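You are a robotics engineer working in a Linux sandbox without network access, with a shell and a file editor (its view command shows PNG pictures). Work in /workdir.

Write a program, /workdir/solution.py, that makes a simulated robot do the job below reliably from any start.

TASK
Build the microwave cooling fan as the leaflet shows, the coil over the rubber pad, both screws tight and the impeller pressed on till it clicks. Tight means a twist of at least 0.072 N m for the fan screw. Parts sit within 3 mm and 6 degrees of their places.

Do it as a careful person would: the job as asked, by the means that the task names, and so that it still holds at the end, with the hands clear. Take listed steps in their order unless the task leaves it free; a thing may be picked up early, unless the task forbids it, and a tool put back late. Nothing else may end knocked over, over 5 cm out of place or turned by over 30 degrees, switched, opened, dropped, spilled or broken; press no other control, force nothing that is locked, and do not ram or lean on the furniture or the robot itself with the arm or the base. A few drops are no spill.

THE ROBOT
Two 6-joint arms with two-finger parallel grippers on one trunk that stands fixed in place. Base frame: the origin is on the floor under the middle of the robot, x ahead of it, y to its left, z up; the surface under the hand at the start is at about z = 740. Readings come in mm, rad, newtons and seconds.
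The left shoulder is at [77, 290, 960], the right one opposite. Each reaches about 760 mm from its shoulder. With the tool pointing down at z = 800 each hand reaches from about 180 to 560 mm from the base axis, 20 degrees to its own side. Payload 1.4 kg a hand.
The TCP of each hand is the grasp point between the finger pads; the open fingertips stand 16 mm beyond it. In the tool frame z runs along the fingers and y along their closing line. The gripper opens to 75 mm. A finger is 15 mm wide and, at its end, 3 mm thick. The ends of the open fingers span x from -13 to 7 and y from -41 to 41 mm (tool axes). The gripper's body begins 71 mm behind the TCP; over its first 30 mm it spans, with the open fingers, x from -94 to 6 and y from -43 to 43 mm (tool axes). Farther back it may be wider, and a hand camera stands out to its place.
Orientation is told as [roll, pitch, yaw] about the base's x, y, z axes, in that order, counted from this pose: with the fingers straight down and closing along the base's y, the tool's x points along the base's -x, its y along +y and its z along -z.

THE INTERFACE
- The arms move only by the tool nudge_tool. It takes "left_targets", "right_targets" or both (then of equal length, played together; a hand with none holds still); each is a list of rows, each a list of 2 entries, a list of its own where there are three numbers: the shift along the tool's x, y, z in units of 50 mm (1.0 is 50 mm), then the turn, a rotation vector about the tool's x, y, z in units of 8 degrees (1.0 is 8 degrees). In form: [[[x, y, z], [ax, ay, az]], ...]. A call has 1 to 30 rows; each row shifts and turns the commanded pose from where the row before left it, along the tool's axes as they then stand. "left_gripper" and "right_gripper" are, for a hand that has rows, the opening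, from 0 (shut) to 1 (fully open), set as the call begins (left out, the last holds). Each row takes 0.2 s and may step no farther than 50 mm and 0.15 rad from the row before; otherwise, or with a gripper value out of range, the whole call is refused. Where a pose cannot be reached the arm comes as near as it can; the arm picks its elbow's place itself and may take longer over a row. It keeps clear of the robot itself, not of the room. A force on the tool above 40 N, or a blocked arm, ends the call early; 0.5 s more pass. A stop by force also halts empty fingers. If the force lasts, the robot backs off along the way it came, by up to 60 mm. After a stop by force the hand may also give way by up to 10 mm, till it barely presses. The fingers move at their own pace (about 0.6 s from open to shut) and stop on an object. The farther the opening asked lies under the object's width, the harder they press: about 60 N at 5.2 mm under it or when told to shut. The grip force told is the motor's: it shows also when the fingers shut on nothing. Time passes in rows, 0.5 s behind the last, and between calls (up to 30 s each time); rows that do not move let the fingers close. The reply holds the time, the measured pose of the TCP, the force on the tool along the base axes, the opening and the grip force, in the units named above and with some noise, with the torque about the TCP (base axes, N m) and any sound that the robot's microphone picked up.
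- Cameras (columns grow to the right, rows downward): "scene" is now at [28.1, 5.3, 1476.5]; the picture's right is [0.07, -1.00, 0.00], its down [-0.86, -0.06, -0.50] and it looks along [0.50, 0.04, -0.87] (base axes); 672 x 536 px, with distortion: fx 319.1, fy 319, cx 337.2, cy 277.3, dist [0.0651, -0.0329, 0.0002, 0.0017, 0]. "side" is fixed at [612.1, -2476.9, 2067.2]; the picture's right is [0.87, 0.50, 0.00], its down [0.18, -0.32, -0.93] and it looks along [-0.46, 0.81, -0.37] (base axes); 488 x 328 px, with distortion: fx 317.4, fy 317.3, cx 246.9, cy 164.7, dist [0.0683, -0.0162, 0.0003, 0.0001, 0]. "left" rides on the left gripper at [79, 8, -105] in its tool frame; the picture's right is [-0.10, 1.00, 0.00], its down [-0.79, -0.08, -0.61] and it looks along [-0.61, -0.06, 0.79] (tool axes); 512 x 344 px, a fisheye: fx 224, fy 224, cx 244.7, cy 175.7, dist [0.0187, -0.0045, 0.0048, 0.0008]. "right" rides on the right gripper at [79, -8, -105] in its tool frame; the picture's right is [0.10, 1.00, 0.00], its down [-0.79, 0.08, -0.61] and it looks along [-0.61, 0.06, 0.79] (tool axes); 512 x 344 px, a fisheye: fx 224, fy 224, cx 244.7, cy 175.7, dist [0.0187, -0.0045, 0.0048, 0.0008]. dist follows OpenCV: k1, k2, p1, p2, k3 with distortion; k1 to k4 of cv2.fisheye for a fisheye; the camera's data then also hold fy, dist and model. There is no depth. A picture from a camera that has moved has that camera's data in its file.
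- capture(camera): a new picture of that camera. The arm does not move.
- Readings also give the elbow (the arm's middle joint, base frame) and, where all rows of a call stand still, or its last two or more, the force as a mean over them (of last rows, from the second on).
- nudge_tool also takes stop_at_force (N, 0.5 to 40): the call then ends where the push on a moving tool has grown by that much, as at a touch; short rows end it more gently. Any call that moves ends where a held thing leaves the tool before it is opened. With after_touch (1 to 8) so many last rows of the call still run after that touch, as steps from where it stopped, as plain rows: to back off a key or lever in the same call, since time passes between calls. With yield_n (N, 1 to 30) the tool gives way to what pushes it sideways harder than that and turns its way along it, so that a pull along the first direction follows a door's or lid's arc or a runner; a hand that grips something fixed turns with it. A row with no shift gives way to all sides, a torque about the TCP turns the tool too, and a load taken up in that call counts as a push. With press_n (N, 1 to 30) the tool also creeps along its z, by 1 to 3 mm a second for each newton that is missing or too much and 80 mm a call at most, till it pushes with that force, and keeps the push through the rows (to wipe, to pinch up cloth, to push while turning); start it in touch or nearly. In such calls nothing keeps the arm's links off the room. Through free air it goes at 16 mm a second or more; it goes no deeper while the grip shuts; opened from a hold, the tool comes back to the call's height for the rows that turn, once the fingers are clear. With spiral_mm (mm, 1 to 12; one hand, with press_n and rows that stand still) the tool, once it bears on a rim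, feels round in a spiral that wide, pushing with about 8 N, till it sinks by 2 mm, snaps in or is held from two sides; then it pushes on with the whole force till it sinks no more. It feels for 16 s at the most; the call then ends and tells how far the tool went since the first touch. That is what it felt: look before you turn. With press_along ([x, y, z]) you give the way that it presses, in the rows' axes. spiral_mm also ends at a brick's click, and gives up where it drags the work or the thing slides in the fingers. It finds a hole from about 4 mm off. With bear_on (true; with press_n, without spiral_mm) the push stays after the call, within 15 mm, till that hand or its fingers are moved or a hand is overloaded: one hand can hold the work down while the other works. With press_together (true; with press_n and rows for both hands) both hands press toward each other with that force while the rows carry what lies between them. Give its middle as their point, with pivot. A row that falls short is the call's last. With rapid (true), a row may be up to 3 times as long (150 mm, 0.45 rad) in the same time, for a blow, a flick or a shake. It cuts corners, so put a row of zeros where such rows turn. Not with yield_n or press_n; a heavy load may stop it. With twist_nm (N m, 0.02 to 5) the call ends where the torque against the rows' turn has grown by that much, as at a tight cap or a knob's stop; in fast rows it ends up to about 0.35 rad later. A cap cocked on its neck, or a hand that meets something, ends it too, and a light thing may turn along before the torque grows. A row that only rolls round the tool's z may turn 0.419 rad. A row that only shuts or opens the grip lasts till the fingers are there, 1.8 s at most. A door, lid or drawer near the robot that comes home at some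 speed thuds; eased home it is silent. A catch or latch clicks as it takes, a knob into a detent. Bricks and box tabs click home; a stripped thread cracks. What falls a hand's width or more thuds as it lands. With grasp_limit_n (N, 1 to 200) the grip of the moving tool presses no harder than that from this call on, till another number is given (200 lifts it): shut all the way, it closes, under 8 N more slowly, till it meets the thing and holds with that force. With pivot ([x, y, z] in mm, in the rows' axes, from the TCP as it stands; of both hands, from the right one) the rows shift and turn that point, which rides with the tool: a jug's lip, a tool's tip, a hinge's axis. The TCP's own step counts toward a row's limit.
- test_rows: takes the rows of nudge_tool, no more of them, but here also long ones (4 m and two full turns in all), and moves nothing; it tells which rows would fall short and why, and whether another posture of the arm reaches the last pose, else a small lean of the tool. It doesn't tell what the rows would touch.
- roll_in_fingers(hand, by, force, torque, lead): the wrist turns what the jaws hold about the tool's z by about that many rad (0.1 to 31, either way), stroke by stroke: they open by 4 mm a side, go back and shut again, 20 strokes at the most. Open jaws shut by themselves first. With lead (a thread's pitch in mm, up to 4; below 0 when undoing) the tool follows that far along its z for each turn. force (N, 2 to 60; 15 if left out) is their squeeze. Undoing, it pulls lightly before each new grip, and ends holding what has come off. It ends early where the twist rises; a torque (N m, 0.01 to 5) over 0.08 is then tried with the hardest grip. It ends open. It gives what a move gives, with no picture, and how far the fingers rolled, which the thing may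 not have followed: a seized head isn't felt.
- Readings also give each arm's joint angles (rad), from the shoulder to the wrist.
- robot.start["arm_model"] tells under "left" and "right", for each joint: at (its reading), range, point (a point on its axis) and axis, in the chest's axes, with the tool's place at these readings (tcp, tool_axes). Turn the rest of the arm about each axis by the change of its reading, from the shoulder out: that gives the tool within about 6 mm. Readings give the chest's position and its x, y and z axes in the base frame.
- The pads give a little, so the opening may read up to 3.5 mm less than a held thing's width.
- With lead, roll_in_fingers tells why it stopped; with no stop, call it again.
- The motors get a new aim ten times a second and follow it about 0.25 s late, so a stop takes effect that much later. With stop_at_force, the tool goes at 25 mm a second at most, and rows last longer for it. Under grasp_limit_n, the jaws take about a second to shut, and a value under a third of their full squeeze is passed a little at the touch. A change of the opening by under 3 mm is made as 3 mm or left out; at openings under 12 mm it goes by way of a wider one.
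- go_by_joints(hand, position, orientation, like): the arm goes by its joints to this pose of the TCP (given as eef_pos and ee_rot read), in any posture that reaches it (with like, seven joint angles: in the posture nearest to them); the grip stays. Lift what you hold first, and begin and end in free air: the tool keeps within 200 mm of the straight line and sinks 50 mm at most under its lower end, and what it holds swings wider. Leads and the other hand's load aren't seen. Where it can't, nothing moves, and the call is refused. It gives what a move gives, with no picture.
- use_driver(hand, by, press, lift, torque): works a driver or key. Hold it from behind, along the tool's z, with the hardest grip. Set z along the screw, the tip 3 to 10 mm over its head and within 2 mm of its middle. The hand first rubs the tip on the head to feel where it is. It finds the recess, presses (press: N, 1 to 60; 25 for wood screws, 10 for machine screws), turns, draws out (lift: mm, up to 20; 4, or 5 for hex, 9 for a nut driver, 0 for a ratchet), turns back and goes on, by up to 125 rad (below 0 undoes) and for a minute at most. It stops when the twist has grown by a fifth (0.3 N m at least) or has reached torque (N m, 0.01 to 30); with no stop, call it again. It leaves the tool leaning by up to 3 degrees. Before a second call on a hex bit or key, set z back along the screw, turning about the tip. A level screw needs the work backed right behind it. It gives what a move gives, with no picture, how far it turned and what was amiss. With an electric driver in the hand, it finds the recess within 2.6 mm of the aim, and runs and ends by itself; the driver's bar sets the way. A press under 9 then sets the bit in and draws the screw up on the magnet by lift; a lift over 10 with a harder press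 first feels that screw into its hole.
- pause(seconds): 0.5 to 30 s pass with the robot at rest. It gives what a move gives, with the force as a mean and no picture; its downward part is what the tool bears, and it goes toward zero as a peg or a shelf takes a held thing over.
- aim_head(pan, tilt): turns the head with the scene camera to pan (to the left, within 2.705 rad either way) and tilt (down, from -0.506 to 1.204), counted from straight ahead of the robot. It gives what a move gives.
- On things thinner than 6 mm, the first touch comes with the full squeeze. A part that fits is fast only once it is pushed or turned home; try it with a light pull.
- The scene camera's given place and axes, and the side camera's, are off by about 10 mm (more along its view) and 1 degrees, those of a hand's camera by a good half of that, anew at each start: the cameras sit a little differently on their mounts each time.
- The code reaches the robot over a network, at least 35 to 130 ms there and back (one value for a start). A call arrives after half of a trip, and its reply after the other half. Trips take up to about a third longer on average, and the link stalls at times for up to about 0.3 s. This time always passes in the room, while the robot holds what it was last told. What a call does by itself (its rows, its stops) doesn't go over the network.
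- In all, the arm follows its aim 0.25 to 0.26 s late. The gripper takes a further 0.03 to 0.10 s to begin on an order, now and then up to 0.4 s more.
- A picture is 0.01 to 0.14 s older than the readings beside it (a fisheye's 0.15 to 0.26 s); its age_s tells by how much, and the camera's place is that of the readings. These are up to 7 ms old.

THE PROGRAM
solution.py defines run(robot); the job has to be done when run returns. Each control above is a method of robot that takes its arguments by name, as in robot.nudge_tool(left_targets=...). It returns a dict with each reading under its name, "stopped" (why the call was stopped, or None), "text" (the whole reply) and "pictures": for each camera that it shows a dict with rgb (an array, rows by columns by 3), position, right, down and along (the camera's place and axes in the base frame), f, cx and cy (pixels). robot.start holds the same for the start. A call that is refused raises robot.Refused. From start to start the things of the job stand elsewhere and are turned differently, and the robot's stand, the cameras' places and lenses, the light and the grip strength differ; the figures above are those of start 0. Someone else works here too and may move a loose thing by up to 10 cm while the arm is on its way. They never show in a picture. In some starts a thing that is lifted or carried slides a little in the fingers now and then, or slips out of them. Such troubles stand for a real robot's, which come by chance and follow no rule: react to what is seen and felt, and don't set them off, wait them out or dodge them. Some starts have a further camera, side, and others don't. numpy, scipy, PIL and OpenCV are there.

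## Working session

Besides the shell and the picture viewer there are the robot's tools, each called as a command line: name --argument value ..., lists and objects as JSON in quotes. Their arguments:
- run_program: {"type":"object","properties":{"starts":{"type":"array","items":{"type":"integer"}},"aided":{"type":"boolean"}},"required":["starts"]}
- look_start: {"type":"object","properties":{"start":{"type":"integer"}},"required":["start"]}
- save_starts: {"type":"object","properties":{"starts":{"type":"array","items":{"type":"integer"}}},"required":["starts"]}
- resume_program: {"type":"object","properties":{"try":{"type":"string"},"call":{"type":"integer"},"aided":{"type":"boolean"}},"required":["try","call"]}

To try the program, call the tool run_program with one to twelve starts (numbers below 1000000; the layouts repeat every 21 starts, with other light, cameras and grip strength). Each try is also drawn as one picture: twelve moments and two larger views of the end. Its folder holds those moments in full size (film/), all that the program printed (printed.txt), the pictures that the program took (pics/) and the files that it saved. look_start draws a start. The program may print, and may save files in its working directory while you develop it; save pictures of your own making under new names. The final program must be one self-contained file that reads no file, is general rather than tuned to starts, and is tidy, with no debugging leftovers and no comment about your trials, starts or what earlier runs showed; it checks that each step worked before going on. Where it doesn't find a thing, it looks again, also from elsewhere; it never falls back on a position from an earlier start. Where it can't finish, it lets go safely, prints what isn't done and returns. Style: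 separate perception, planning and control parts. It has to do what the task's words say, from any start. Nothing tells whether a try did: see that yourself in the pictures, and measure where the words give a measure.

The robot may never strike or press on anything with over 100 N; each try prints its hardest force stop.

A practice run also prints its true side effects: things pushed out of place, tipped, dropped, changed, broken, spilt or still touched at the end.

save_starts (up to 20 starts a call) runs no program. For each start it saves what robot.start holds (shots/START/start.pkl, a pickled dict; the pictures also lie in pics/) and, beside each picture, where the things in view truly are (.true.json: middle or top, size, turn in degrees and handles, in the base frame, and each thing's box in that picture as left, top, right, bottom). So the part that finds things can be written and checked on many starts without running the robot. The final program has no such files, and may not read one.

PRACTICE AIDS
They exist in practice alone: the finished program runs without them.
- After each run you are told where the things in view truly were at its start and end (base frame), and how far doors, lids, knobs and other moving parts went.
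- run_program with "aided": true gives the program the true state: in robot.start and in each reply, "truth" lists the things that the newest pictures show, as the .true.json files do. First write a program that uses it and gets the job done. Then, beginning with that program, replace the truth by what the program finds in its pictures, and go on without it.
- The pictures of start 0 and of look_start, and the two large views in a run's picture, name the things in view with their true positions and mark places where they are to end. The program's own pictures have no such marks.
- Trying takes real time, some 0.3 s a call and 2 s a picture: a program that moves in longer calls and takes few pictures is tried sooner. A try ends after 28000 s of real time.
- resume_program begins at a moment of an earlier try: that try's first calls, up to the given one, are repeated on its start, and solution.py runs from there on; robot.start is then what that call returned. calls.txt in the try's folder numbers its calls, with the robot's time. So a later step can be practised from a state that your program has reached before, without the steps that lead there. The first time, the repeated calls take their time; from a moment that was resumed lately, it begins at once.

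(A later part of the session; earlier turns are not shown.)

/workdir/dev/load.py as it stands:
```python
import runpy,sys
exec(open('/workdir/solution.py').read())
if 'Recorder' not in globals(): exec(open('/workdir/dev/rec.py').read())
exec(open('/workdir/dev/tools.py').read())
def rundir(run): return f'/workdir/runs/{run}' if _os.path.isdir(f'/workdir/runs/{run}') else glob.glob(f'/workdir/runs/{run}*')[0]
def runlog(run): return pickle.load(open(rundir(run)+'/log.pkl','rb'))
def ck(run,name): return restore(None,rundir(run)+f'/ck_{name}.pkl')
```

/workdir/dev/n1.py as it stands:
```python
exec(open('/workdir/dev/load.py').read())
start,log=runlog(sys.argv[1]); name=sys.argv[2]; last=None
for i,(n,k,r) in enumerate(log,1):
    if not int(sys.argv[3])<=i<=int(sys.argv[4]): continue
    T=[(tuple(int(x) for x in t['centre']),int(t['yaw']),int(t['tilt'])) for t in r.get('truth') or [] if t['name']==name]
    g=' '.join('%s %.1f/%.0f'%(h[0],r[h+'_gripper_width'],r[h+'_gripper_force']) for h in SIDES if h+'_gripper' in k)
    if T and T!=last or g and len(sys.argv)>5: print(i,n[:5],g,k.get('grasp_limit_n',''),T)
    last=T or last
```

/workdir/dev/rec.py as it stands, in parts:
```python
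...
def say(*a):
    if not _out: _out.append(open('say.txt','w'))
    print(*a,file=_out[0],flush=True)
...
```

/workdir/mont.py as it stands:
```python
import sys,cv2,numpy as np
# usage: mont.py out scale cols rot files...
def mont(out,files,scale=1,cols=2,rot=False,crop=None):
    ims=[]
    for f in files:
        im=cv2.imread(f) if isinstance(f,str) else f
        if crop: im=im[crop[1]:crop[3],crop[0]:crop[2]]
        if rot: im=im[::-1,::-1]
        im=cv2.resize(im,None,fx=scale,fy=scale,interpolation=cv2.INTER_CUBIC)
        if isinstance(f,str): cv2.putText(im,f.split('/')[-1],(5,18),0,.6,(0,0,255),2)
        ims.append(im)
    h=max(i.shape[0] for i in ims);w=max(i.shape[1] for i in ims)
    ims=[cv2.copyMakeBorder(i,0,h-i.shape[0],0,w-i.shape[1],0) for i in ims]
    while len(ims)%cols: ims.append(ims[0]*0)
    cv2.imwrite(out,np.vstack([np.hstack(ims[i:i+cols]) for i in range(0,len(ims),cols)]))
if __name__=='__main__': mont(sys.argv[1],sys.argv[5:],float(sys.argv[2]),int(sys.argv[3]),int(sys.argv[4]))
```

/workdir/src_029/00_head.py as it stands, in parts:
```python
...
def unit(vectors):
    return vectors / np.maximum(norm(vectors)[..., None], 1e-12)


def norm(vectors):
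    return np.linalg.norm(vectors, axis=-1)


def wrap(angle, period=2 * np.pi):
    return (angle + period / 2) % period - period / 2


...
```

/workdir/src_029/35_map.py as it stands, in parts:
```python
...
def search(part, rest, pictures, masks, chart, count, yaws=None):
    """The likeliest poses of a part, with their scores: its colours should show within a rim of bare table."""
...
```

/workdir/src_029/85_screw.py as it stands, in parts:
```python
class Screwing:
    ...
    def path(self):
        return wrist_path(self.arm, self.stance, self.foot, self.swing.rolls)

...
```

```bash
cd /workdir && cat src/35_map.py; for f in runs/02[4-9]_start*/say.txt; do grep -n 'PLAN\|lost its hold' $f | grep -B1 'lost its hold' | grep -v '^--' | cut -c1-70 | sed "s|^|$(echo $f | cut -d/ -f2) |"; done | head -70
```

```text
# ======================================================================
# Perception: the bench from above
# ======================================================================

class Chart:
    """A grid of cells over the bench; rows run along x and columns along y."""

    CELL = 2.0

    def __init__(self, low, high):
        self.corner = np.array(low, float)
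        self.size = tuple(4 * np.ceil((np.array(high) - low) / self.CELL / 4).astype(int))

    def cells(self, points):
        index = np.clip(((points[..., :2] - self.corner) / self.CELL).astype(int), 0, np.array(self.size) - 1)
        return index[..., 0], index[..., 1]

    def centres(self, stride=1):
        axes = [(np.arange(n // stride) + 0.5) * stride * self.CELL for n in self.size]
        return np.stack(np.meshgrid(*axes, indexing="ij"), -1) + self.corner

    def lay(self, picture, layers, height):
        """A picture's layers laid onto a level plane above the table, and how sharply it sees each cell."""
        coarse = self.centres(4)
        points = np.dstack([coarse, np.full(coarse.shape[:2], TABLE_Z + height)])
        camera = picture.camera
        pixels = cv2.resize(picture.project(apply(inverse(camera), points)).astype(np.float32), self.size[::-1])
        sharpness = (camera[2, 3] - TABLE_Z - height) * 300 ** 2 / norm(points - camera[:3, 3]) ** 3
        return (cv2.remap(layers, pixels, None, cv2.INTER_LINEAR),
                cv2.resize(np.clip(sharpness, 0, 2).astype(np.float32), self.size[::-1]))

    def fuse(self, pictures, masks, colour, height):
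        """How well each cell has a colour, the sharper pictures counting more; and how well it is seen."""
        total, weight = np.zeros(self.size, np.float32), np.zeros(self.size, np.float32)
        for picture, mask in zip(pictures, masks):
            laid, sharpness = self.lay(picture, cv2.merge([picture.share(colour) * mask, 255 * mask]), height)
            sharpness *= sharpness / 255
            total += laid[..., 0] * sharpness
            weight += laid[..., 1] * sharpness
        return total / (weight + 1e-4), weight

    @classmethod
    def around(cls, point, reach):
        return cls(point[:2] - reach, point[:2] + reach)

    @classmethod
    def disc(cls, radius):
        offsets = np.arange(-(radius // cls.CELL), radius // cls.CELL + 1) * cls.CELL
        return (np.hypot(offsets, offsets[:, None]) <= radius).astype(np.uint8)

    @classmethod
    def footprint(cls, points, reach):
        """The cells under these points, in a square of cells whose middle is the origin."""
        half = int(reach / cls.CELL) + 1
        out = np.zeros((2 * half + 1, 2 * half + 1), np.float32)
        out[tuple(np.rint(points[:, :2] / cls.CELL).astype(int).T + half)] = 1
        return out


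BENCH = Chart((120, -600), (840, 600))


def search(part, rest, pictures, masks, chart, count, yaws=None):
    """The likeliest poses of a part, with their scores: its colours should show within a rim of bare table."""
    layers = [chart.fuse(pictures, masks, patch.colour, patch.height) for patch in part.patches]
    bare, seen = chart.fuse(pictures, masks, BARE, part.patches[0].height)
    free = np.where(seen > 1e-3, bare, 0.6).astype(np.float32)
    if yaws is None:
        period = part.period if lean(rest) < 1 else 2 * np.pi
        yaws = np.arange(0, period, np.clip(6 / part.shape.ball[1], 0.12, 0.4)) if period else [0.0]
    skin, reach = part.shape.skin, norm(apply(rest, part.shape.skin)[:, :2]).max() + 10
    scores = np.ones((len(yaws), *chart.size), np.float32)
    for score, yaw in zip(scores, yaws):
        points = apply(turn(2, yaw) @ rest, skin)
        for patch, (layer, _) in zip(part.patches, layers):
            inside = chart.footprint(points[(skin[:, 1] > patch.ys[0]) & (skin[:, 1] < patch.ys[1])], reach)
            score *= mean_under(layer, inside) ** (1 / len(layers))
        whole = chart.footprint(points, reach)
        score *= mean_under(free, cv2.dilate(whole, chart.disc(9)) - cv2.dilate(whole, chart.disc(3))) ** min(2, 35 / reach)
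    best, centres, found = scores.max(0), chart.centres(), []
    for _ in range(count):
        cell = np.unravel_index(best.argmax(), best.shape)
        found.append((best[cell], planar(*centres[cell], yaws[scores[:, cell[0], cell[1]].argmax()]) @ rest))
        best[norm(centres - centres[cell]) < max(13, 0.7 * part.shape.ball[1])] = -1
    return found


def mean_under(layer, cells):
    return np.maximum(cv2.filter2D(layer, -1, cells / cells.sum(), borderType=cv2.BORDER_CONSTANT), 0)


def map_clutter(pictures, things):
    """The heights of whatever else stands on the bench, and the cells that are bare table."""
    masks = [picture.beside(things) for picture in pictures]
    bare, seen = BENCH.fuse(pictures, masks, BARE, 1)
    bare = opened(bare > 0.5, 4)
    outline = max(cv2.findContours(opened(bare, 16), cv2.RETR_EXTERNAL, cv2.CHAIN_APPROX_SIMPLE)[0], key=cv2.contourArea)
    top = cv2.erode(cv2.fillConvexPoly(np.zeros_like(bare), cv2.convexHull(outline), 1), BENCH.disc(6))
    heights, standing = np.zeros(BENCH.size, np.float32), (top > bare) & (seen > 1e-4)
    for level, ceiling in ((3, 11), (11, 20), (20, 32)):
        open_air, seen = BENCH.fuse(pictures, masks, BARE, level)
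        heights[standing & (open_air < 0.3) & (seen > 1e-4)] = TABLE_Z + ceiling
    heights = cv2.morphologyEx(heights, cv2.MORPH_OPEN, np.ones((2, 2), np.uint8))
    wooden = cv2.dilate(opened(BENCH.fuse(pictures, masks, WOOD, 10)[0] > 0.4, 4), BENCH.disc(6)) > 0
    heights[wooden] = np.minimum(heights[wooden], TABLE_Z + 19)
    leaflet = find_leaflet(pictures, bare, top, things)
    if leaflet.any():
        heights[leaflet] = leaning_heights(BENCH.centres()[leaflet])
    return heights, bare * top > 0


def find_leaflet(pictures, bare, top, things):
    """The cells that the leaflet stands on or hides: the wide pale stretch nearest to the first thing."""
    covered = 1 - bare
    for thing in things:
        covered[norm(BENCH.centres() - thing.middle[:2]) < thing.radius] = 0
    pale = cv2.blur(BENCH.fuse(pictures, [picture.clear for picture in pictures], GREY, 1)[0], (25, 25)) > 0.4
    core = (depth_inside(covered) > 58) & (top > 0) & pale
    if core.any():
        labels = cv2.connectedComponents(core.astype(np.uint8))[1]
        core = labels == labels[core][norm(BENCH.centres()[core] - things[0].middle[:2]).argmin()]
    return (depth_inside(~core) < 100) & (opened(covered, 10) > 0)


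def leaning_heights(places):
    """How high the leaflet may stand over its places: it leans back from their longest side that faces the robot."""
    middle = places.mean(0)
    angles = np.arctan2(middle[1], middle[0]) + np.arange(-1.2, 1.21, 0.04)
    depths = places @ np.array([np.cos(angles), np.sin(angles)])
    depths -= depths.min(0)
    return TABLE_Z + np.minimum(35 + 3.3 * depths[:, (depths < 14).sum(0).argmax()], 300)


def opened(cells, radius):
    return cv2.morphologyEx(cells.astype(np.uint8), cv2.MORPH_OPEN, Chart.disc(radius))


def depth_inside(cells):
    """How far (mm) each cell lies inside a region."""
    return Chart.CELL * cv2.distanceTransform(cells.astype(np.uint8), cv2.DIST_L2, 5)
025_start237 334:[337] PLAN spacer left relay spacer cost 3.2 [700.07 329.   745.04
025_start237 357:[360] TROUBLE the left hand has lost its hold
025_start246 523:[460] PLAN impeller right  cost 0.4 [ 570.68 -275.07  752.95] tilt
025_start246 559:[488] TROUBLE the right hand has lost its hold
026_start251 481:[452] PLAN screw right  cost 2.2 [333.11  -0.78 743.58] tilt 0.60 
026_start251 642:[662] TROUBLE the left hand has lost its hold
026_start252 109:[171] PLAN flat bridge right  cost 1.4 [437.27 -76.82 744.68] tilt
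026_start252 119:[180] TROUBLE the right hand has lost its hold
026_start258 514:[498] PLAN screw right  cost 1.8 [348.46  -5.45 743.58] tilt 0.60 
026_start258 629:[580] TROUBLE the right hand has lost its hold
026_start268 518:[482] PLAN screw right  cost 1.4 [352.03 -59.73 743.58] tilt 0.60 
026_start268 829:[937] TROUBLE the left hand has lost its hold
027_start294 506:[493] PLAN screw right  cost 1.6 [339.78  -0.07 743.58] tilt 0.60 
027_start294 840:[987] TROUBLE the right hand has lost its hold
027_start296 248:[263] PLAN stator right  cost 1.0 [379.84  36.41 753.52] tilt 0.10
027_start296 257:[272] TROUBLE the right hand has lost its hold
027_start308 486:[453] PLAN screw right  cost 3.3 [ 385.29 -126.09  743.58] tilt 0.
027_start308 759:[859] TROUBLE the right hand has lost its hold
027_start308 810:[950] TROUBLE the right hand has lost its hold
027_start308 824:[976] TROUBLE the right hand has lost its hold
027_start312 651:[579] PLAN screw left  cost 1.5 [403.39  85.03 743.58] tilt 0.60 0
027_start312 811:[797] TROUBLE the left hand has lost its hold
027_start312 875:[915] TROUBLE the left hand has lost its hold
027_start312 913:[978] TROUBLE the left hand has lost its hold
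027_start312 1035:[1194] TROUBLE the right hand has lost its hold
027_start312 1048:[1217] TROUBLE the left hand has lost its hold
027_start312 1081:[1282] TROUBLE the right hand has lost its hold
028_start317 303:[302] PLAN stator right  cost 1.0 [378.83  36.9  753.52] tilt 0.10
028_start317 312:[311] TROUBLE the right hand has lost its hold
029_start336 459:[475] PLAN screw left  cost 1.8 [337.79  -4.46 743.58] tilt 0.60 0
029_start336 536:[586] TROUBLE the right hand has lost its hold
029_start347 529:[523] PLAN screw left  cost 1.5 [442.99  17.68 743.58] tilt 0.60 0
029_start347 732:[802] TROUBLE the left hand has lost its hold
029_start350 485:[492] PLAN screw right relay screw cost 4.6 [306.46  30.61 743.58]
029_start350 498:[506] TROUBLE the right hand has lost its hold
```

```bash
cd /workdir && cat > dev/p1.py <<'E'
exec(open('/workdir/dev/load.py').read())
import re,glob
for d in sorted(glob.glob('runs/02[89]_start*')):
    L=open(d+'/say.txt').read().split('\n')
    groups=[]; 
    for l in L:
        if 'PLAN haul' in l: groups.append([l])
        elif l.strip().startswith('tow') and groups: groups[-1].append(l)
    for g in groups:
        if len(g)<2: continue
        P=[]
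        for l in g[1:]:
            m=re.search(r'force ([\d.]+) \[([^\]]*)\].*\(\[([^\]]*)\], ([-\d.]+)',l)
            if m: P.append((float(m[1]),np.array(m[2].split(),float),np.array(m[3].split(','),float),float(m[4])))
        if not P: continue
        hand=P[-1][1][:2]; yaw0=np.radians(P[0][3]); c0=P[0][2][:2]
        pull=np.array(re.search(r'\[([^\]]*)\] tilt',g[0])[1].split(),float)
        sw=np.degrees(wrap(np.radians(P[-1][3])-yaw0))
        pred=[]
        for s in (-1,1):
            r=-s*22.5*np.array([np.cos(yaw0),np.sin(yaw0)])
            u=-unit(hand); phi=np.arctan2(u[0]*r[1]-u[1]*r[0],u@r)
            pred.append(np.degrees(2*np.arctan(np.tan(phi/2)*np.exp(-norm(hand)/120))-phi))
        steps=[norm((b[1]-a[1])[:2]) for a,b in zip(P,P[1:])]
        print(d[5:],g[0].split()[3],'pull',pull,'hand',hand.round(),'n',len(P),'fmax',max(p[0] for p in P),'maxstep %.0f'%max(steps),'swing %.0f'%sw,'pred',np.round(pred))
E
python dev/p1.py
```

```text
028_start315 right pull [-48.  -6.] hand [-53. -15.] n 12 fmax 8.0 maxstep 18 swing -27 pred [-23.  26.]
028_start321 left pull [-30.  66.] hand [-30.  74.] n 17 fmax 7.0 maxstep 13 swing -27 pred [-20.  32.]
028_start323 left pull [-12.  18.] hand [-17.  20.] n 8 fmax 5.7 maxstep 12 swing 16 pred [-6.  5.]
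028_start327 left pull [-24.  42.] hand [-26.  47.] n 14 fmax 7.2 maxstep 8 swing -7 pred [-15.  10.]
028_start329 right pull [-42. -54.] hand [-45. -52.] n 16 fmax 7.4 maxstep 8 swing 10 pred [ 17. -26.]
028_start331 left pull [-30.  48.] hand [-31.  46.] n 14 fmax 7.4 maxstep 9 swing -2 pred [ 20. -14.]
028_start333 left pull [ 6. 90.] hand [ 2. 90.] n 21 fmax 8.2 maxstep 8 swing -17 pred [ 39. -40.]
028_start333 left pull [-66.   0.] hand [-62.  -0.] n 16 fmax 7.9 maxstep 8 swing 7 pred [-11.   6.]
028_start335 right pull [ -6. -48.] hand [ -4. -63.] n 15 fmax 7.8 maxstep 20 swing 27 pred [ 29. -28.]
028_start335 right pull [-30. -12.] hand [-31. -12.] n 11 fmax 7.1 maxstep 7 swing -2 pred [-0.  0.]
029_start336 right pull [-48.   0.] hand [-61.  -5.] n 14 fmax 7.9 maxstep 17 swing -32 pred [-27.  28.]
029_start342 left pull [-36.  66.] hand [-37.  63.] n 17 fmax 7.5 maxstep 10 swing -25 pred [-16.  26.]
029_start344 left pull [-18.   6.] hand [-15.   4.] n 8 fmax 7.2 maxstep 11 swing 4 pred [-6.  6.]
029_start348 left pull [-24.  42.] hand [-27.  42.] n 13 fmax 6.9 maxstep 8 swing -5 pred [-15.  11.]
029_start350 right pull [-42. -48.] hand [-47. -51.] n 16 fmax 7.4 maxstep 9 swing 7 pred [ 16. -25.]
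029_start354 left pull [ 6. 90.] hand [ 11. 106.] n 21 fmax 8.3 maxstep 29 swing -53 pred [ 43. -47.]
```

```bash
cd /workdir && grep -n 'TROUBLE\|PLAN' runs/029_start347/say.txt | cut -c1-190; grep -i -n 'stop' runs/029_start347/calls.txt | cut -c1-200 | head
```

```text
5:[68] PLAN grommet left  cost 0.5 [368.41  -1.13 745.73] tilt 0.10 0.10 J6 1.2 1.4 bend 1.27 1.89 grip 18 askew -0.00
43:[104] PLAN grommet left  cost 0.4 [510.95 239.49 745.38] tilt 0.00 0.00 J6 1.4 -1.4 bend 1.13 1.68 grip 18 askew -0.00
72:[125] PLAN flat bridge left  cost 0.9 [329.29 244.1  744.66] tilt 0.10 0.10 J6 -0.8 -0.7 bend 1.88 1.51 grip 18 askew -0.00
102:[147] PLAN spacer left  cost 0.5 [454.69  78.37 745.3 ] tilt 0.00 0.00 J6 -1.6 -1.5 bend 1.14 1.85 grip 14 askew -0.00
131:[168] PLAN spacer left  cost 0.6 [ 254.98 -100.2   745.26] tilt 0.00 0.00 J6 0.3 -1.4 bend 0.90 1.65 grip 14 askew -0.00
160:[189] PLAN rotor left  cost 0.9 [213.21 309.91 781.24] tilt 0.20 0.20 J6 -0.9 -1.6 bend 2.35 1.77 grip 6 askew -0.00
190:[208] PLAN stator left relay stator cost 1.6 [325.42 464.47 758.54] tilt 0.03 0.04 J6 -0.8 -1.3 bend 1.77 0.98 grip 59 askew -0.00
199:[221] PLAN stator left  cost 0.8 [374.4  -34.57 753.52] tilt 0.00 0.15 J6 1.6 0.7 bend 1.16 1.77 grip 59 askew -0.00
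228:[243] PLAN spacer left  cost 1.0 [527.83 119.23 745.1 ] tilt 0.20 0.20 J6 1.5 -0.7 bend 0.78 1.48 grip 14 askew -0.00
260:[267] PLAN spacer left relay spacer cost 3.1 [189.53 207.66 745.59] tilt 0.70 0.70 J6 -0.5 1.6 bend 1.88 1.28 grip 14 askew -0.00
280:[290] TROUBLE the fingers do not come down round the spacer
282:[293] PLAN spacer left relay spacer cost 2.5 [191.92 206.98 745.59] tilt 0.60 0.60 J6 -0.9 1.3 bend 2.31 0.91 grip 14 askew -0.00
293:[305] TROUBLE the left arm was stopped: stopped in row 1 (left hand): the force on the tool passed its limit at 40 N (the readings are from after the stop); the commanded pose is now the
295:[308] PLAN spacer left relay spacer cost 3.6 [190.25 207.4  745.59] tilt 0.70 0.70 J6 -0.6 1.6 bend 1.98 1.28 grip 14 askew -0.00
313:[327] TROUBLE the fingers do not come down round the spacer
315:[330] PLAN spacer left relay spacer cost 4.5 [186.32 209.07 745.59] tilt 0.70 0.70 J6 -0.7 1.6 bend 2.12 1.28 grip 14 askew -0.00
333:[350] TROUBLE the left arm was stopped: stopped in row 3 (left hand): the force on the tool passed its limit at 40 N (the readings are from after the stop); the commanded pose is now the
336:[353] PLAN spacer left relay spacer cost 4.8 [184.73 208.97 745.59] tilt 0.70 0.70 J6 -0.5 1.6 bend 1.91 1.28 grip 14 askew -0.00
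352:[370] TROUBLE the left arm was stopped: stopped in row 4 (left hand): the force on the tool passed its limit at 40 N (the readings are from after the stop); the commanded pose is now the
354:[373] PLAN spacer left relay spacer cost 5.0 [186.1  209.17 745.59] tilt 0.70 0.70 J6 -0.8 1.6 bend 2.26 1.28 grip 14 askew -0.00
372:[398] PLAN spacer left  cost 0.6 [450.47  21.   745.12] tilt 0.10 0.10 J6 1.6 -1.2 bend 0.96 1.62 grip 14 askew -0.00
401:[419] PLAN blue bridge left  cost 1.5 [530.37  58.7  746.88] tilt 0.40 0.40 J6 0.0 -0.8 bend 1.00 1.93 grip 18 askew -0.00
472:[463] PLAN screw right relay screw cost 3.1 [249.13 -47.6  743.58] tilt 0.10 0.10 J6 -0.1 0.3 bend 1.53 0.91 grip 8.6 askew 0.00
474:[466] PLAN screw left relay screw cost 3.0 [256.13 -39.35 743.58] tilt 0.10 0.10 J6 1.1 1.6 bend 1.48 0.94 grip 8.6 askew 0.00
486:[485] PLAN screw left  cost 1.7 [449.67  18.7  743.58] tilt 0.60 0.78 J6 1.3 0.8 bend 0.89 2.21 grip 8.6 askew -0.00
518:[507] PLAN screw left relay screw cost 3.0 [456.69 115.68 743.58] tilt 0.10 0.10 J6 -0.3 -1.4 bend 0.78 0.82 grip 8.6 askew 0.00
529:[523] PLAN screw left  cost 1.5 [442.99  17.68 743.58] tilt 0.60 0.78 J6 1.3 1.3 bend 0.92 1.84 grip 8.6 askew -0.00
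732:[802] TROUBLE the left hand has lost its hold
769:[855] PLAN collar left relay collar cost 2.2 [199.13  18.32 745.36] tilt 0.60 0.60 J6 -0.8 1.6 bend 1.33 1.16 grip 14 askew -0.00
780:[872] PLAN collar left  cost 0.5 [447.07   1.68 745.12] tilt 0.00 0.00 J6 1.5 1.4 bend 0.89 1.72 grip 14 askew -0.00
812:[893] PLAN impeller right  cost 0.6 [ 482.81 -127.01  753.17] tilt 0.20 0.20 J6 -1.6 -1.5 bend 1.19 0.75 grip 22.6 askew -0.00
```

```bash
cd /workdir && sed -n 260,372p runs/029_start347/say.txt | cut -c1-170; python dev/n1.py 029_start347 'brass spacer' 267 400 | cut -c1-200 | head -20
```

```text
[267] PLAN spacer left relay spacer cost 3.1 [189.53 207.66 745.59] tilt 0.70 0.70 J6 -0.5 1.6 bend 1.88 1.28 grip 14 askew -0.00
  ~ [270] resight spacer q0.86 n70 d [ 3.1 -1.1 -0.1] [0 0 0] colour 0.88
     land [271] [ 5.75 -0.51 -1.29] bend 1.85
     land [273] [-5.13  0.66  0.26] bend 1.89
     land [275] [ 4.22 -1.18 -0.06] bend 1.86
  ~ [276] resight spacer q0.61 n71 d [-1.   0.4 -0.1] [0 0 0] colour 0.85
     wrist [277] left [12.  0. 12.] short [ 2.2  0.  -4.4] lead [35.  2. 26.] creep [-0.7  0.9 -0.4] rest [-2.  0. -2.]
    [279] contact above 7.6
  ~ [279] resight spacer q0.59 n71 d [-1.3  0.4 -0.1] [0 0 0] colour 0.83
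    [279] in hand error [-0.36  2.91 10.07]
     land [281] [-1.49  0.02  0.25] bend 1.88
     wrist [282] left [  0. -14. -54.] short [ 0. -7. -0.] lead [13. 23. 24.] creep [-0.8 -0.7  0.2] rest [-2. -1. -2.]
    [284] contact above 6.4
  ~ [284] resight spacer q0.68 n71 d [ 1.4 -0.6 -0.1] [0 0 0] colour 0.84
    [284] in hand error [-3.05  2.71  7.04]
     land [286] [-1.41 -0.38 -0.24] bend 1.88
     wrist [287] left [  0. -10. -24.] short [-0.  -1.8  0.3] lead [13. 21. 25.] creep [ 1.6 -0.9  0.2] rest [-1.  0. -2.]
    [289] contact above 7.1
  ~ [289] resight spacer q0.62 n71 d [ 0.3  0.3 -0.1] [0 0 0] colour 0.85
    [289] in hand error [-2.54  3.37  7.93]
[290] TROUBLE the fingers do not come down round the spacer
   truth: base [341.0, 111.0, 776.0] 6.0 0 grommet(22 -2 17 y99 t0) spacer(22 -2 35 y163 t0) spacer(-23 -2 35 y133 t0) grommet(-22 -2 17 y-127 t0) spacer(-22 -3 63 y-31 t
[293] PLAN spacer left relay spacer cost 2.5 [191.92 206.98 745.59] tilt 0.60 0.60 J6 -0.9 1.3 bend 2.31 0.91 grip 14 askew -0.00
  ~ [295] resight spacer q0.75 n70 d [-0.3  0.8 -0.1] [0 0 0] colour 0.84
     land [296] [ 3.79  0.67 -0.86] bend 2.30
     land [298] [-6.93 -0.88 -0.77] bend 2.33
     land [300] [5.67 0.81 0.33] bend 2.30
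  ~ [301] resight spacer q0.66 n46 d [ 0.6  0.7 -0. ] [0 0 0] colour 0.84
     wrist [302] left [ 0. 14. 82.] short [ 0.  -1.3 -5.6] lead [16. 21. 26.] creep [ 0.4 -0.   0.3] rest [-2.  1. -2.]
    [304] contact above -0.1
  ~ [304] resight spacer q0.64 n69 d [-2.  -1.  -0.1] [0 0 0] colour 0.81
    [304] in hand error [1.84 2.2  1.99]
    >> [305] nudge_tool stopped in row 1 (left hand): the force on the tool passed its limit at 40 N (the readings are from after the stop); the commanded pose is now the
[305] TROUBLE the left arm was stopped: stopped in row 1 (left hand): the force on the tool passed its limit at 40 N (the readings are from after the stop); the commanded
   truth: base [341.0, 111.0, 776.0] 6.0 0 grommet(22 -2 17 y99 t0) spacer(22 -2 35 y163 t0) spacer(-23 -2 35 y133 t0) grommet(-22 -2 17 y-127 t0) spacer(-22 -3 63 y-31 t
[308] PLAN spacer left relay spacer cost 3.6 [190.25 207.4  745.59] tilt 0.70 0.70 J6 -0.6 1.6 bend 1.98 1.28 grip 14 askew -0.00
  ~ [311] resight spacer q0.80 n71 d [-2.1  1.1 -0.1] [0 0 0] colour 0.84
     land [312] [-1.24  1.62  2.21] bend 1.99
  ~ [313] resight spacer q0.67 n71 d [ 0.2 -0.  -0.1] [0 0 0] colour 0.77
     wrist [314] left [   0.  -17. -128.] short [ 0.   1.9 -2.5] lead [13. 21. 23.] creep [-0.2  0.5 -1.3] rest [-3.  1. -2.]
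    [316] contact above 7.4
  ~ [316] resight spacer q0.65 n73 d [-2.5  0.6 -0.1] [0 0 0] colour 0.86
    [316] in hand error [-1.46  5.87 12.13]
     land [318] [-1.21  0.48  1.89] bend 2.00
     wrist [319] left [   0.  -19. -102.] short [ 0.   4.  -2.3] lead [12. 21. 23.] creep [-0.2 -0.1 -0.9] rest [-3.  1. -1.]
    [321] contact above 7.9
  ~ [321] resight spacer q0.65 n72 d [ 0.2  0.1 -0.1] [0 0 0] colour 0.86
    [321] in hand error [-3.39  2.93 10.32]
     land [323] [-0.79  0.96  0.95] bend 2.00
     wrist [324] left [  0.  -9. -64.] short [ 0.   1.9 -4.3] lead [11. 22. 23.] creep [-0.3 -1.8  0.1] rest [-2.  1. -0.]
    [326] contact above 7.2
  ~ [326] resight spacer q0.64 n71 d [ 0.2 -0.1 -0.1] [0 0 0] colour 0.82
    [326] in hand error [-3.09  3.13  8.32]
[327] TROUBLE the fingers do not come down round the spacer
   truth: base [341.0, 111.0, 776.0] 6.0 0 grommet(22 -2 17 y99 t0) spacer(22 -2 35 y163 t0) spacer(-23 -2 35 y133 t0) grommet(-22 -2 17 y-127 t0) spacer(-22 -3 63 y-31 t
[330] PLAN spacer left relay spacer cost 4.5 [186.32 209.07 745.59] tilt 0.70 0.70 J6 -0.7 1.6 bend 2.12 1.28 grip 14 askew -0.00
  ~ [332] resight spacer q0.78 n70 d [ 1.1 -0.5 -0.1] [0 0 0] colour 0.86
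     land [333] [4.93 0.24 0.67] bend 2.10
     land [335] [-5.9  -0.41  0.55] bend 2.14
     land [337] [ 4.13  0.41 -0.84] bend 2.11
  ~ [338] resight spacer q0.58 n70 d [ 0.5  0.6 -0.1] [0 0 0] colour 0.82
     wrist [339] left [  0.  24. 107.] short [ 0.   2.6 -2.8] lead [ 9. 22. 23.] creep [ 3.   0.1 -0.9] rest [-2.  3. -0.]
    [341] contact above 7.3
  ~ [341] resight spacer q0.63 n73 d [-3.8  0.5 -0. ] [0 0 0] colour 0.77
    [341] in hand error [ 1.6   8.35 12.32]
     land [343] [-1.82  0.28  0.15] bend 2.13
     wrist [344] left [  0.  -7. -43.] short [-0.  -1.7  4.4] lead [ 8. 23. 21.] creep [-0.8 -0.5 -0.5] rest [-5.  2.  1.]
    [346] contact above 6.8
  ~ [346] resight spacer q0.62 n71 d [ 0.6 -0.7 -0.1] [0 0 0] colour 0.76
    [346] in hand error [-3.7   1.29  6.9 ]
     land [348] [-1.5   0.58  0.56] bend 2.13
     wrist [349] left [  0.  -7. -53.] short [ 0.   2.9 -5.6] lead [ 8. 22. 22.] creep [-0.1 -1.6  0.5] rest [-4.  3.  1.]
    >> [350] nudge_tool stopped in row 3 (left hand): the force on the tool passed its limit at 40 N (the readings are from after the stop); the commanded pose is now the
[350] TROUBLE the left arm was stopped: stopped in row 3 (left hand): the force on the tool passed its limit at 40 N (the readings are from after the stop); the commanded
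   truth: base [341.0, 111.0, 776.0] 6.0 0 grommet(22 -2 17 y99 t0) spacer(22 -2 35 y163 t0) spacer(-23 -2 35 y133 t0) grommet(-22 -2 17 y-127 t0) spacer(-22 -3 63 y-31 t
    >> [353] nudge_tool left hand out of reach, approached as far as the arm can: row 5 (row 5: the arm would meet the robot's body; short by 9.0 mm and 0.0 rad)
[353] PLAN spacer left relay spacer cost 4.8 [184.73 208.97 745.59] tilt 0.70 0.70 J6 -0.5 1.6 bend 1.91 1.28 grip 14 askew -0.00
  ~ [356] resight spacer q0.83 n70 d [ 3.4 -1.  -0.1] [0 0 0] colour 0.88
     land [357] [ 2.24 -0.34 -0.44] bend 1.88
  ~ [358] resight spacer q0.67 n71 d [-0.1  0.3 -0.1] [0 0 0] colour 0.84
     wrist [359] left [ 0. 24. 99.] short [-0.   3.1  3.5] lead [ 8. 23. 21.] creep [-0.5 -0.3 -0.8] rest [-4.  4.  1.]
    [361] contact above 8.1
  ~ [361] resight spacer q0.64 n72 d [-2.  1. -0.] [0 0 0] colour 0.84
    [361] in hand error [ 0.04  4.14 12.34]
     land [363] [-1.57  0.2   1.55] bend 1.90
     wrist [364] left [   0.  -27. -118.] short [ 0.  -4.7 -3.6] lead [ 7. 24. 21.] creep [-0.2  0.8 -0.9] rest [-4.  5.  1.]
    [366] contact above 6.9
  ~ [366] resight spacer q0.70 n71 d [ 0.2 -0.2 -0.1] [0 0 0] colour 0.85
    [366] in hand error [-2.69  2.01  9.31]
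     land [368] [0.11 0.66 0.52] bend 1.90
     wrist [369] left [  0.  -3. -30.] short [ 0.  -0.3 -5. ] lead [ 7. 23. 20.] creep [ 1.5  0.1 -0.5] rest [-4.  4.  2.]
    >> [370] nudge_tool stopped in row 4 (left hand): the force on the tool passed its limit at 40 N (the readings are from after the stop); the commanded pose is now the
[370] TROUBLE the left arm was stopped: stopped in row 4 (left hand): the force on the tool passed its limit at 40 N (the readings are from after the stop); the commanded
   truth: base [341.0, 111.0, 776.0] 6.0 0 grommet(22 -2 17 y99 t0) spacer(22 -2 35 y163 t0) spacer(-23 -2 35 y133 t0) grommet(-22 -2 17 y-127 t0) spacer(-22 -3 63 y-31 t
[373] PLAN spacer left relay spacer cost 5.0 [186.1  209.17 745.59] tilt 0.70 0.70 J6 -0.8 1.6 bend 2.26 1.28 grip 14 askew -0.00
  ~ [376] resight spacer q0.78 n70 d [ 1.7 -0.1 -0.1] [0 0 0] colour 0.80
     land [377] [1.02 0.19 0.79] bend 2.25
  ~ [378] resight spacer q0.68 n70 d [-0.6 -0.1 -0.1] [0 0 0] colour 0.80
    >> [379] nudge_tool left hand out of reach, approached as far as the arm can: row 4 (row 4: the arm would meet the robot's body; short by 8.0 mm and 0.035 rad)
    [380] contact above 5.0
  ~ [380] resight spacer q0.50 n71 d [-2.1 -0.9 -0. ] [0 0 0] colour 0.64
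    [380] in hand error [3.9  5.75 3.49]
     land [382] [7.78 1.44 7.66] bend 2.27
     land [384] [3.98 0.64 3.06] bend 2.29
     land [386] [2.07 0.29 0.93] bend 2.30
    >> [387] nudge_tool left hand out of reach, approached as far as the arm can: row 4 (row 4: the arm would meet the robot's body; short by 6.0 mm and 0.017 rad)
    [388] contact above -1.5
  ~ [388] resight spacer q0.53 n71 d [ 2.8  0.3 -0. ] [0 0 0] colour 0.72
    [388] in hand error [-2.76 -4.16 -1.57]
    [389] closed 12.2 51.3 N [-6.6   0.   15.12]
    [390] lifted 12.2 51.0 N 
  ~ [394] held spacer q0.63 n45 d [ 0.3 -0.   0.1] [0 1 0]  [-6.32 -0.01 15.22]
[398] PLAN spacer left  cost 0.6 [450.47  21.   745.12] tilt 0.10 0.10 J6 1.6 -1.2 bend 0.96 1.62 grip 14 askew -0.00
267 captu   [((363, 111, 775), 169, 0), ((318, 107, 775), 139, 0), ((319, 106, 803), -25, 0), ((194, 207, 745), -71, 0)]
300 nudge   [((363, 111, 775), 169, 0), ((318, 107, 775), 139, 0), ((319, 106, 803), -25, 0), ((195, 207, 745), -71, 0)]
305 nudge l 23.5/0 200.0 [((363, 111, 775), 169, 0), ((318, 107, 775), 139, 0), ((319, 106, 803), -25, 0), ((190, 208, 745), -64, 0)]
389 nudge l 12.2/51 200.0 [((363, 111, 775), 169, 0), ((318, 107, 775), 139, 0), ((319, 106, 803), -25, 0), ((187, 210, 745), -62, 0)]
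390 nudge   [((363, 111, 775), 169, 0), ((318, 107, 775), 139, 0), ((319, 106, 803), -25, 0), ((198, 212, 780), -62, 4)]
391 go_by   [((363, 111, 775), 169, 0), ((318, 107, 775), 139, 0), ((319, 106, 803), -25, 0), ((199, 212, 780), -62, 4)]
392 nudge   [((363, 111, 775), 169, 0), ((318, 107, 775), 139, 0), ((319, 106, 803), -25, 0), ((473, 57, 817), 102, 17)]
393 nudge   [((363, 111, 775), 169, 0), ((318, 107, 775), 139, 0), ((319, 106, 803), -25, 0), ((461, 25, 761), 87, 1)]
395 nudge   [((363, 111, 775), 169, 0), ((318, 107, 775), 139, 0), ((319, 106, 803), -25, 0), ((458, 28, 745), 87, 0)]
```

```bash
cd /workdir && cat dev/n3.py; python dev/n3.py 029_start347 left 296 307 | cut -c1-220; python dev/n3.py 029_start347 left 345 351 | cut -c1-220; rm -f v/a.png; python - <<'E'
import cv2,glob,sys
sys.path.insert(0,'.')
from mont import mont
fs=sorted(glob.glob('runs/029_start347/pics/*_left.png'))
fs=[f for f in fs if 296<=int(f.split('/')[-1].split('_')[0])<=352]
print([f.split('/')[-1][:3] for f in fs])
mont('v/a.png',[cv2.imread(f) for f in fs[:3]+fs[-1:]],1.0,2)
E
```

```text
exec(open('/workdir/dev/load.py').read())
start,log=runlog(sys.argv[1]); h=sys.argv[2]; K=Kinematics(h,start)
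for i,(n,k,r) in enumerate(log,1):
    if int(sys.argv[3])<=i<=int(sys.argv[4]) and n!='capture':
        q=K.own_angles(np.array(r[h+'_joint angles'])[K.REAL_JOINTS]); rows=np.array(k.get(h+'_targets',[[[0]*3]*2]))
        print(i,n[:5],len(rows),'sum',(rows.sum(0)[0]*50).round(1),'pos',r[h+'_eef_pos'],'F',r[h+'_ft_force'],'q',q.round(3).tolist(),r['stopped'],[l[:150] for l in r['text'].split('\n') if 'allow' in l or 'clear' in l])
296 nudge 7 sum [-19.3  -8.6  18.3] pos [210.2, 216.1, 760.9] F [1.4, -0.1, -0.3] q [0.157, 0.538, 2.541, 0.407, 2.041, -0.913] None ["left joints allow a turn about the tool's z of: [1.047, -0.524]"]
297 nudge 6 sum [ 3.7 -3.  -9.8] pos [212.7, 216.3, 771.4] F [0.4, -0.2, -0.3] q [0.157, 0.483, 2.541, 0.452, 2.041, -0.913] None ["left joints allow a turn about the tool's z of: [1.222, -0.524]"]
298 nudge 6 sum [-1.9  5.3  9.9] pos [199.9, 214.2, 760.9] F [-0.6, 0.5, -1.9] q [0.155, 0.536, 2.569, 0.4, 2.041, -0.916] None ["left joints allow a turn about the tool's z of: [1.047, -0.524]"]
299 nudge 6 sum [ 6.7  3.1 -7. ] pos [202.7, 215.0, 771.5] F [-0.4, 0.6, -0.7] q [0.157, 0.48, 2.569, 0.447, 2.041, -0.915] None ["left joints allow a turn about the tool's z of: [1.222, -0.349]"]
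300 nudge 6 sum [-8.1 -5.9  5.2] pos [212.1, 216.2, 762.0] F [0.4, -0.2, -1.1] q [0.157, 0.532, 2.536, 0.415, 2.041, -0.916] None ["left joints allow a turn about the tool's z of: [1.047, -0.524]"]
302 nudge 7 sum [-0.6 -1.3 -1.6] pos [209.4, 216.0, 763.4] F [-0.9, -0.5, 0.5] q [0.157, 0.532, 2.536, 0.415, 2.056, -0.827] None ["left joints allow a turn about the tool's z of: [1.047, -0.698]"]
303 nudge 5 sum [ 1.2 23.2 25.1] pos [197.8, 214.8, 756.0] F [5.3, 8.9, 20.1] q [0.169, 0.644, 2.494, 0.466, 2.065, -0.829] None ["left joints allow a turn about the tool's z of: [0.698, -0.175]"]
305 nudge 1 sum [ 0. -0.  0.] pos [197.6, 214.7, 757.2] F [1.1, -0.9, 1.9] q [0.169, 0.648, 2.485, 0.482, 2.065, -0.82] stopped in row 1 (left hand): the force on the tool passed its limit at 40 N (the readings are from 
306 nudge 2 sum [-1.7 -3.1 -2.8] pos [198.1, 215.2, 757.2] F [-0.6, -0.9, 0.4] q [0.173, 0.648, 2.485, 0.482, 2.065, -0.82] None ["left joints allow a turn about the tool's z of: [1.047, -0.524]"]
307 nudge 1 sum [ 0. -0.  0.] pos [199.9, 214.8, 757.7] F [0.5, -0.3, -0.7] q [0.171, 0.646, 2.482, 0.482, 2.07, -0.82] None ["left joints allow a turn about the tool's z of: [1.047, -0.524]"]
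345 nudge 5 sum [-0.9 16.8 25.8] pos [192.7, 214.6, 762.2] F [-0.2, 6.5, 29.1] q [0.101, 0.735, 2.344, 0.681, 2.021, -0.712] None ["left joints allow a turn about the tool's z of: [0.698, -0.524]"]
347 nudge 7 sum [ 17.5  -8.9 -36.5] pos [192.6, 214.4, 779.7] F [-0.8, -0.4, 1.2] q [0.101, 0.667, 2.351, 0.745, 2.025, -0.71] None ["left joints allow a turn about the tool's z of: [2.967, -0.698]"]
348 nudge 8 sum [-15.9  -6.9  10.2] pos [198.9, 215.2, 761.6] F [-0.8, -0.6, -0.4] q [0.086, 0.674, 2.372, 0.625, 2.013, -0.691] None ["left joints allow a turn about the tool's z of: [2.793, -0.698]"]
349 nudge 7 sum [ 0.2  0.5 -0.3] pos [200.0, 215.1, 761.0] F [-1.0, -0.4, 0.9] q [0.086, 0.674, 2.372, 0.625, 2.002, -0.74] None ["left joints allow a turn about the tool's z of: [2.793, -0.698]"]
350 nudge 5 sum [-1.6 17.5 26. ] pos [195.7, 215.2, 758.5] F [0.8, 0.8, 1.6] q [0.087, 0.696, 2.37, 0.627, 2.002, -0.738] stopped in row 3 (left hand): the force on the tool passed its limit at 40 N (the readings are fro
351 nudge 2 sum [-0.9 -1.4 -1. ] pos [195.7, 215.3, 758.6] F [-1.8, -0.3, 0.6] q [0.087, 0.696, 2.37, 0.627, 2.002, -0.738] None ["left joints allow a turn about the tool's z of: [2.793, -0.698]"]
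['296', '301', '306', '310', '316', '319', '324', '330', '336', '342', '345']
```

View /workdir/v/a.png

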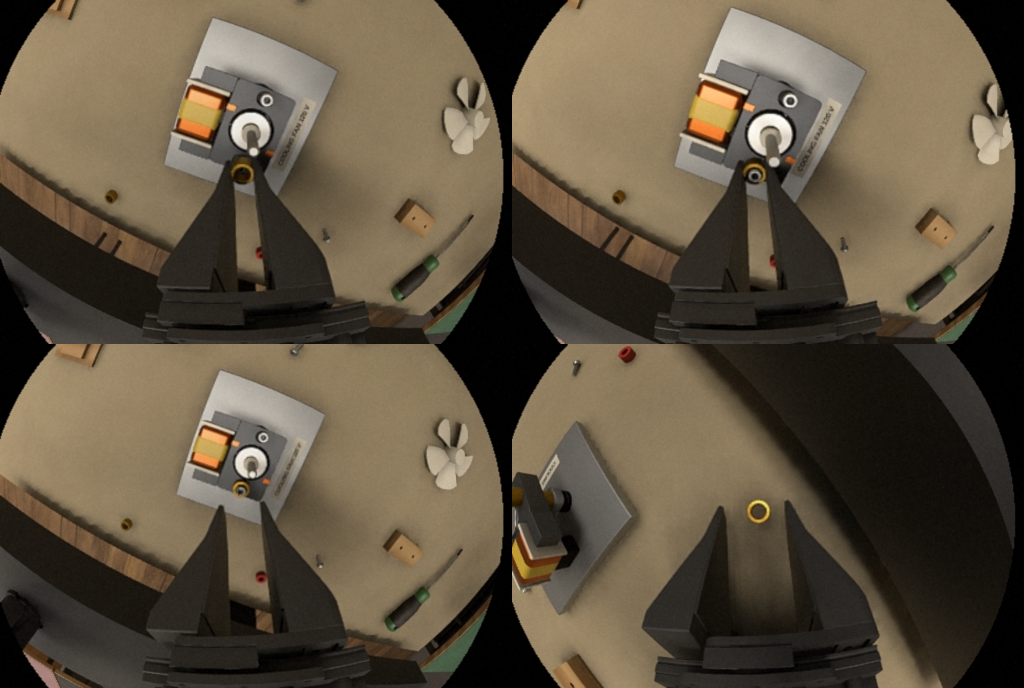

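```bash
cd /workdir && cat dev/load.py | head -40; cat src/10_kin.py | sed -n 1,103p
```

```text
import runpy,sys
exec(open('/workdir/solution.py').read())
if 'Recorder' not in globals(): exec(open('/workdir/dev/rec.py').read())
exec(open('/workdir/dev/tools.py').read())
def rundir(run): return f'/workdir/runs/{run}' if _os.path.isdir(f'/workdir/runs/{run}') else glob.glob(f'/workdir/runs/{run}*')[0]
def runlog(run): return pickle.load(open(rundir(run)+'/log.pkl','rb'))
def ck(run,name): return restore(None,rundir(run)+f'/ck_{name}.pkl')
# ======================================================================
# Kinematics
# ======================================================================

class Kinematics:
    """One arm. The left arm's angles are mirrored so that both arms share the formulas."""

    SHOULDER = 20.0
    UPPER = 264.0
    FORE = np.array([245.0, 60.0])
    WRIST = 74.0
    HAND = np.array([44.0, 0.0, 166.3])
    REAL_JOINTS = [0, 1, 3, 4, 5, 6]

    def __init__(self, side, start):
        self.sign = np.array([-1, 1, 1, 1, -1, -1] if side == "left" else [1] * 6)
        self.root = np.array([60.0, 300.0 if side == "left" else -300.0, 960.0])
        limits = np.array(start["arm_model"][side]["range"])[self.REAL_JOINTS]
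        self.mirror_at = np.array([0, 0, 0, 0, np.pi if side == "left" else 0, 0])
        self.limits = np.sort(self.own_angles(limits.T).T, axis=1)

    def own_angles(self, angles):
        return self.mirror_at + self.sign * angles

    def frames(self, q):
        """The frame after each joint, and the tool's."""
        q = np.moveaxis(np.asarray(q, float), -1, 0)
        right_angle = np.pi / 2
        out = [shift(*self.root) @ turn(2, q[0])]
        out.append(out[-1] @ shift(self.SHOULDER, 0, 0) @ turn(1, q[1]))
        out.append(out[-1] @ shift(0, 0, self.UPPER) @ turn(1, q[2] - right_angle))
        out.append(out[-1] @ shift(self.FORE[0], 0, self.FORE[1]) @ turn(1, q[3] - right_angle))
        out.append(out[-1] @ shift(0, 0, -self.WRIST) @ turn(0, right_angle - q[4]))
        out.append(out[-1] @ turn(2, -q[5]))
        out.append(out[-1] @ TOOL_DOWN @ shift(*self.HAND))
        return out

    def forward(self, q):
        return self.frames(q)[-1]

    def jacobian(self, q, point=None):
        """How a point of the hand (rows 0 to 2) and the hand's turn (3 to 5) follow each joint."""
        frames = self.frames(q)
        point = frames[-1][..., :3, 3] if point is None else point
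        axes = np.stack([sign * frame[..., :3, column] for frame, column, sign
                         in zip(frames, (2, 1, 1, 1, 0, 2), (1, 1, 1, 1, -1, -1))], -2)
        arms = np.stack([point - frame[..., :3, 3] for frame in frames[:6]], -2)
        return np.swapaxes(np.concatenate([np.cross(axes, arms), axes], -1), -1, -2)

    def solve(self, tools):
        """The joint angles for tool poses; the elbow is straight where they are out of reach."""
        axes = tools[..., :3, :3]
        wrist = tools[..., :3, 3] - axes @ self.HAND - self.root
        swing = np.arctan2(wrist[..., 1], wrist[..., 0])
        local = turn(2, -swing)[..., :3, :3] @ axes @ TOOL_DOWN[:3, :3]
        pitch = np.arctan2(local[..., 0, 2], local[..., 2, 2])
        sideways = np.arcsin(np.clip(-local[..., 1, 2], -1, 1))
        roll = np.arctan2(local[..., 1, 0], local[..., 1, 1])
        out = np.hypot(wrist[..., 0], wrist[..., 1]) - self.SHOULDER + self.WRIST * np.sin(pitch)
        up = wrist[..., 2] + self.WRIST * np.cos(pitch)
        fore = norm(self.FORE)
        cosine = (out ** 2 + up ** 2 - self.UPPER ** 2 - fore ** 2) / (2 * self.UPPER * fore)
        bend = np.arccos(np.clip(cosine, -1, 1))
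        shoulder = np.arctan2(out, up) - np.arctan2(fore * np.sin(bend), self.UPPER + fore * np.cos(bend))
        elbow = bend + np.arctan2(self.FORE[1], self.FORE[0])
        return np.stack([swing, shoulder, elbow, pitch - shoulder - elbow + np.pi, np.pi / 2 - sideways, -roll], -1)

    def within_limits(self, q):
        low, high = self.limits[:, 0] + 0.012, self.limits[:, 1] - 0.012
        low[2] = max(low[2], np.arctan2(self.FORE[1], self.FORE[0]) + 0.02)
        return np.clip(q, low, high)

    def bend(self, q):
        """How far the elbow is from being straight."""
        return q[..., 2] - np.arctan2(self.FORE[1], self.FORE[0])

    def margin(self, q):
        """How far (rad) the joints stay inside their limits, the elbow from being straight and the hand from the trunk."""
        x, y, z = np.moveaxis(apply(self.forward(q), Hand.CORNERS), -1, 0)
        trunk = (x - np.where(np.abs(y) > 420, 50, np.where(z < 955, 152, 112))).min(-1) / 400
        return np.minimum.reduce([np.minimum(q - self.limits[:, 0], self.limits[:, 1] - q).min(-1), (self.bend(q) - 0.2) / 3, trunk])

    def refine(self, q, tool):
        """Joint angles that agree best with both the angle readings and the finer pose reading."""
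        here = self.forward(q)
        error = np.r_[tool[:3, 3] - here[:3, 3], rotation_vector(tool[:3, :3] @ here[:3, :3].T)]
        jacobian = self.jacobian(q)
        noise = np.diag([0.1] * 3 + [0.0007] * 3) ** 2 / 0.001 ** 2
        return q + jacobian.T @ np.linalg.solve(jacobian @ jacobian.T + noise, error)

    def gravity_torques(self, q):
        """Rough torque (N m) of the arm's weight on each joint."""
        frames = self.frames(q)
        at = [frame[..., :3, 3] for frame in frames]
        hand = (frames[6] @ np.array([-35.0, 0.0, -80.0, 1.0]))[..., :3]
        masses = ((1.47, (at[1] + at[2]) / 2, 2), (0.98, (at[2] + at[3]) / 2, 3),
                  (0.47, at[4], 4), (1.1, 0.35 * at[4] + 0.65 * hand, 6))
        torques = 0.0
        for mass, point, joints in masses:
            torques = torques - 9.81e-3 * mass * self.jacobian(q, point)[..., 2, :] * (np.arange(6) < joints)
        return torques
```

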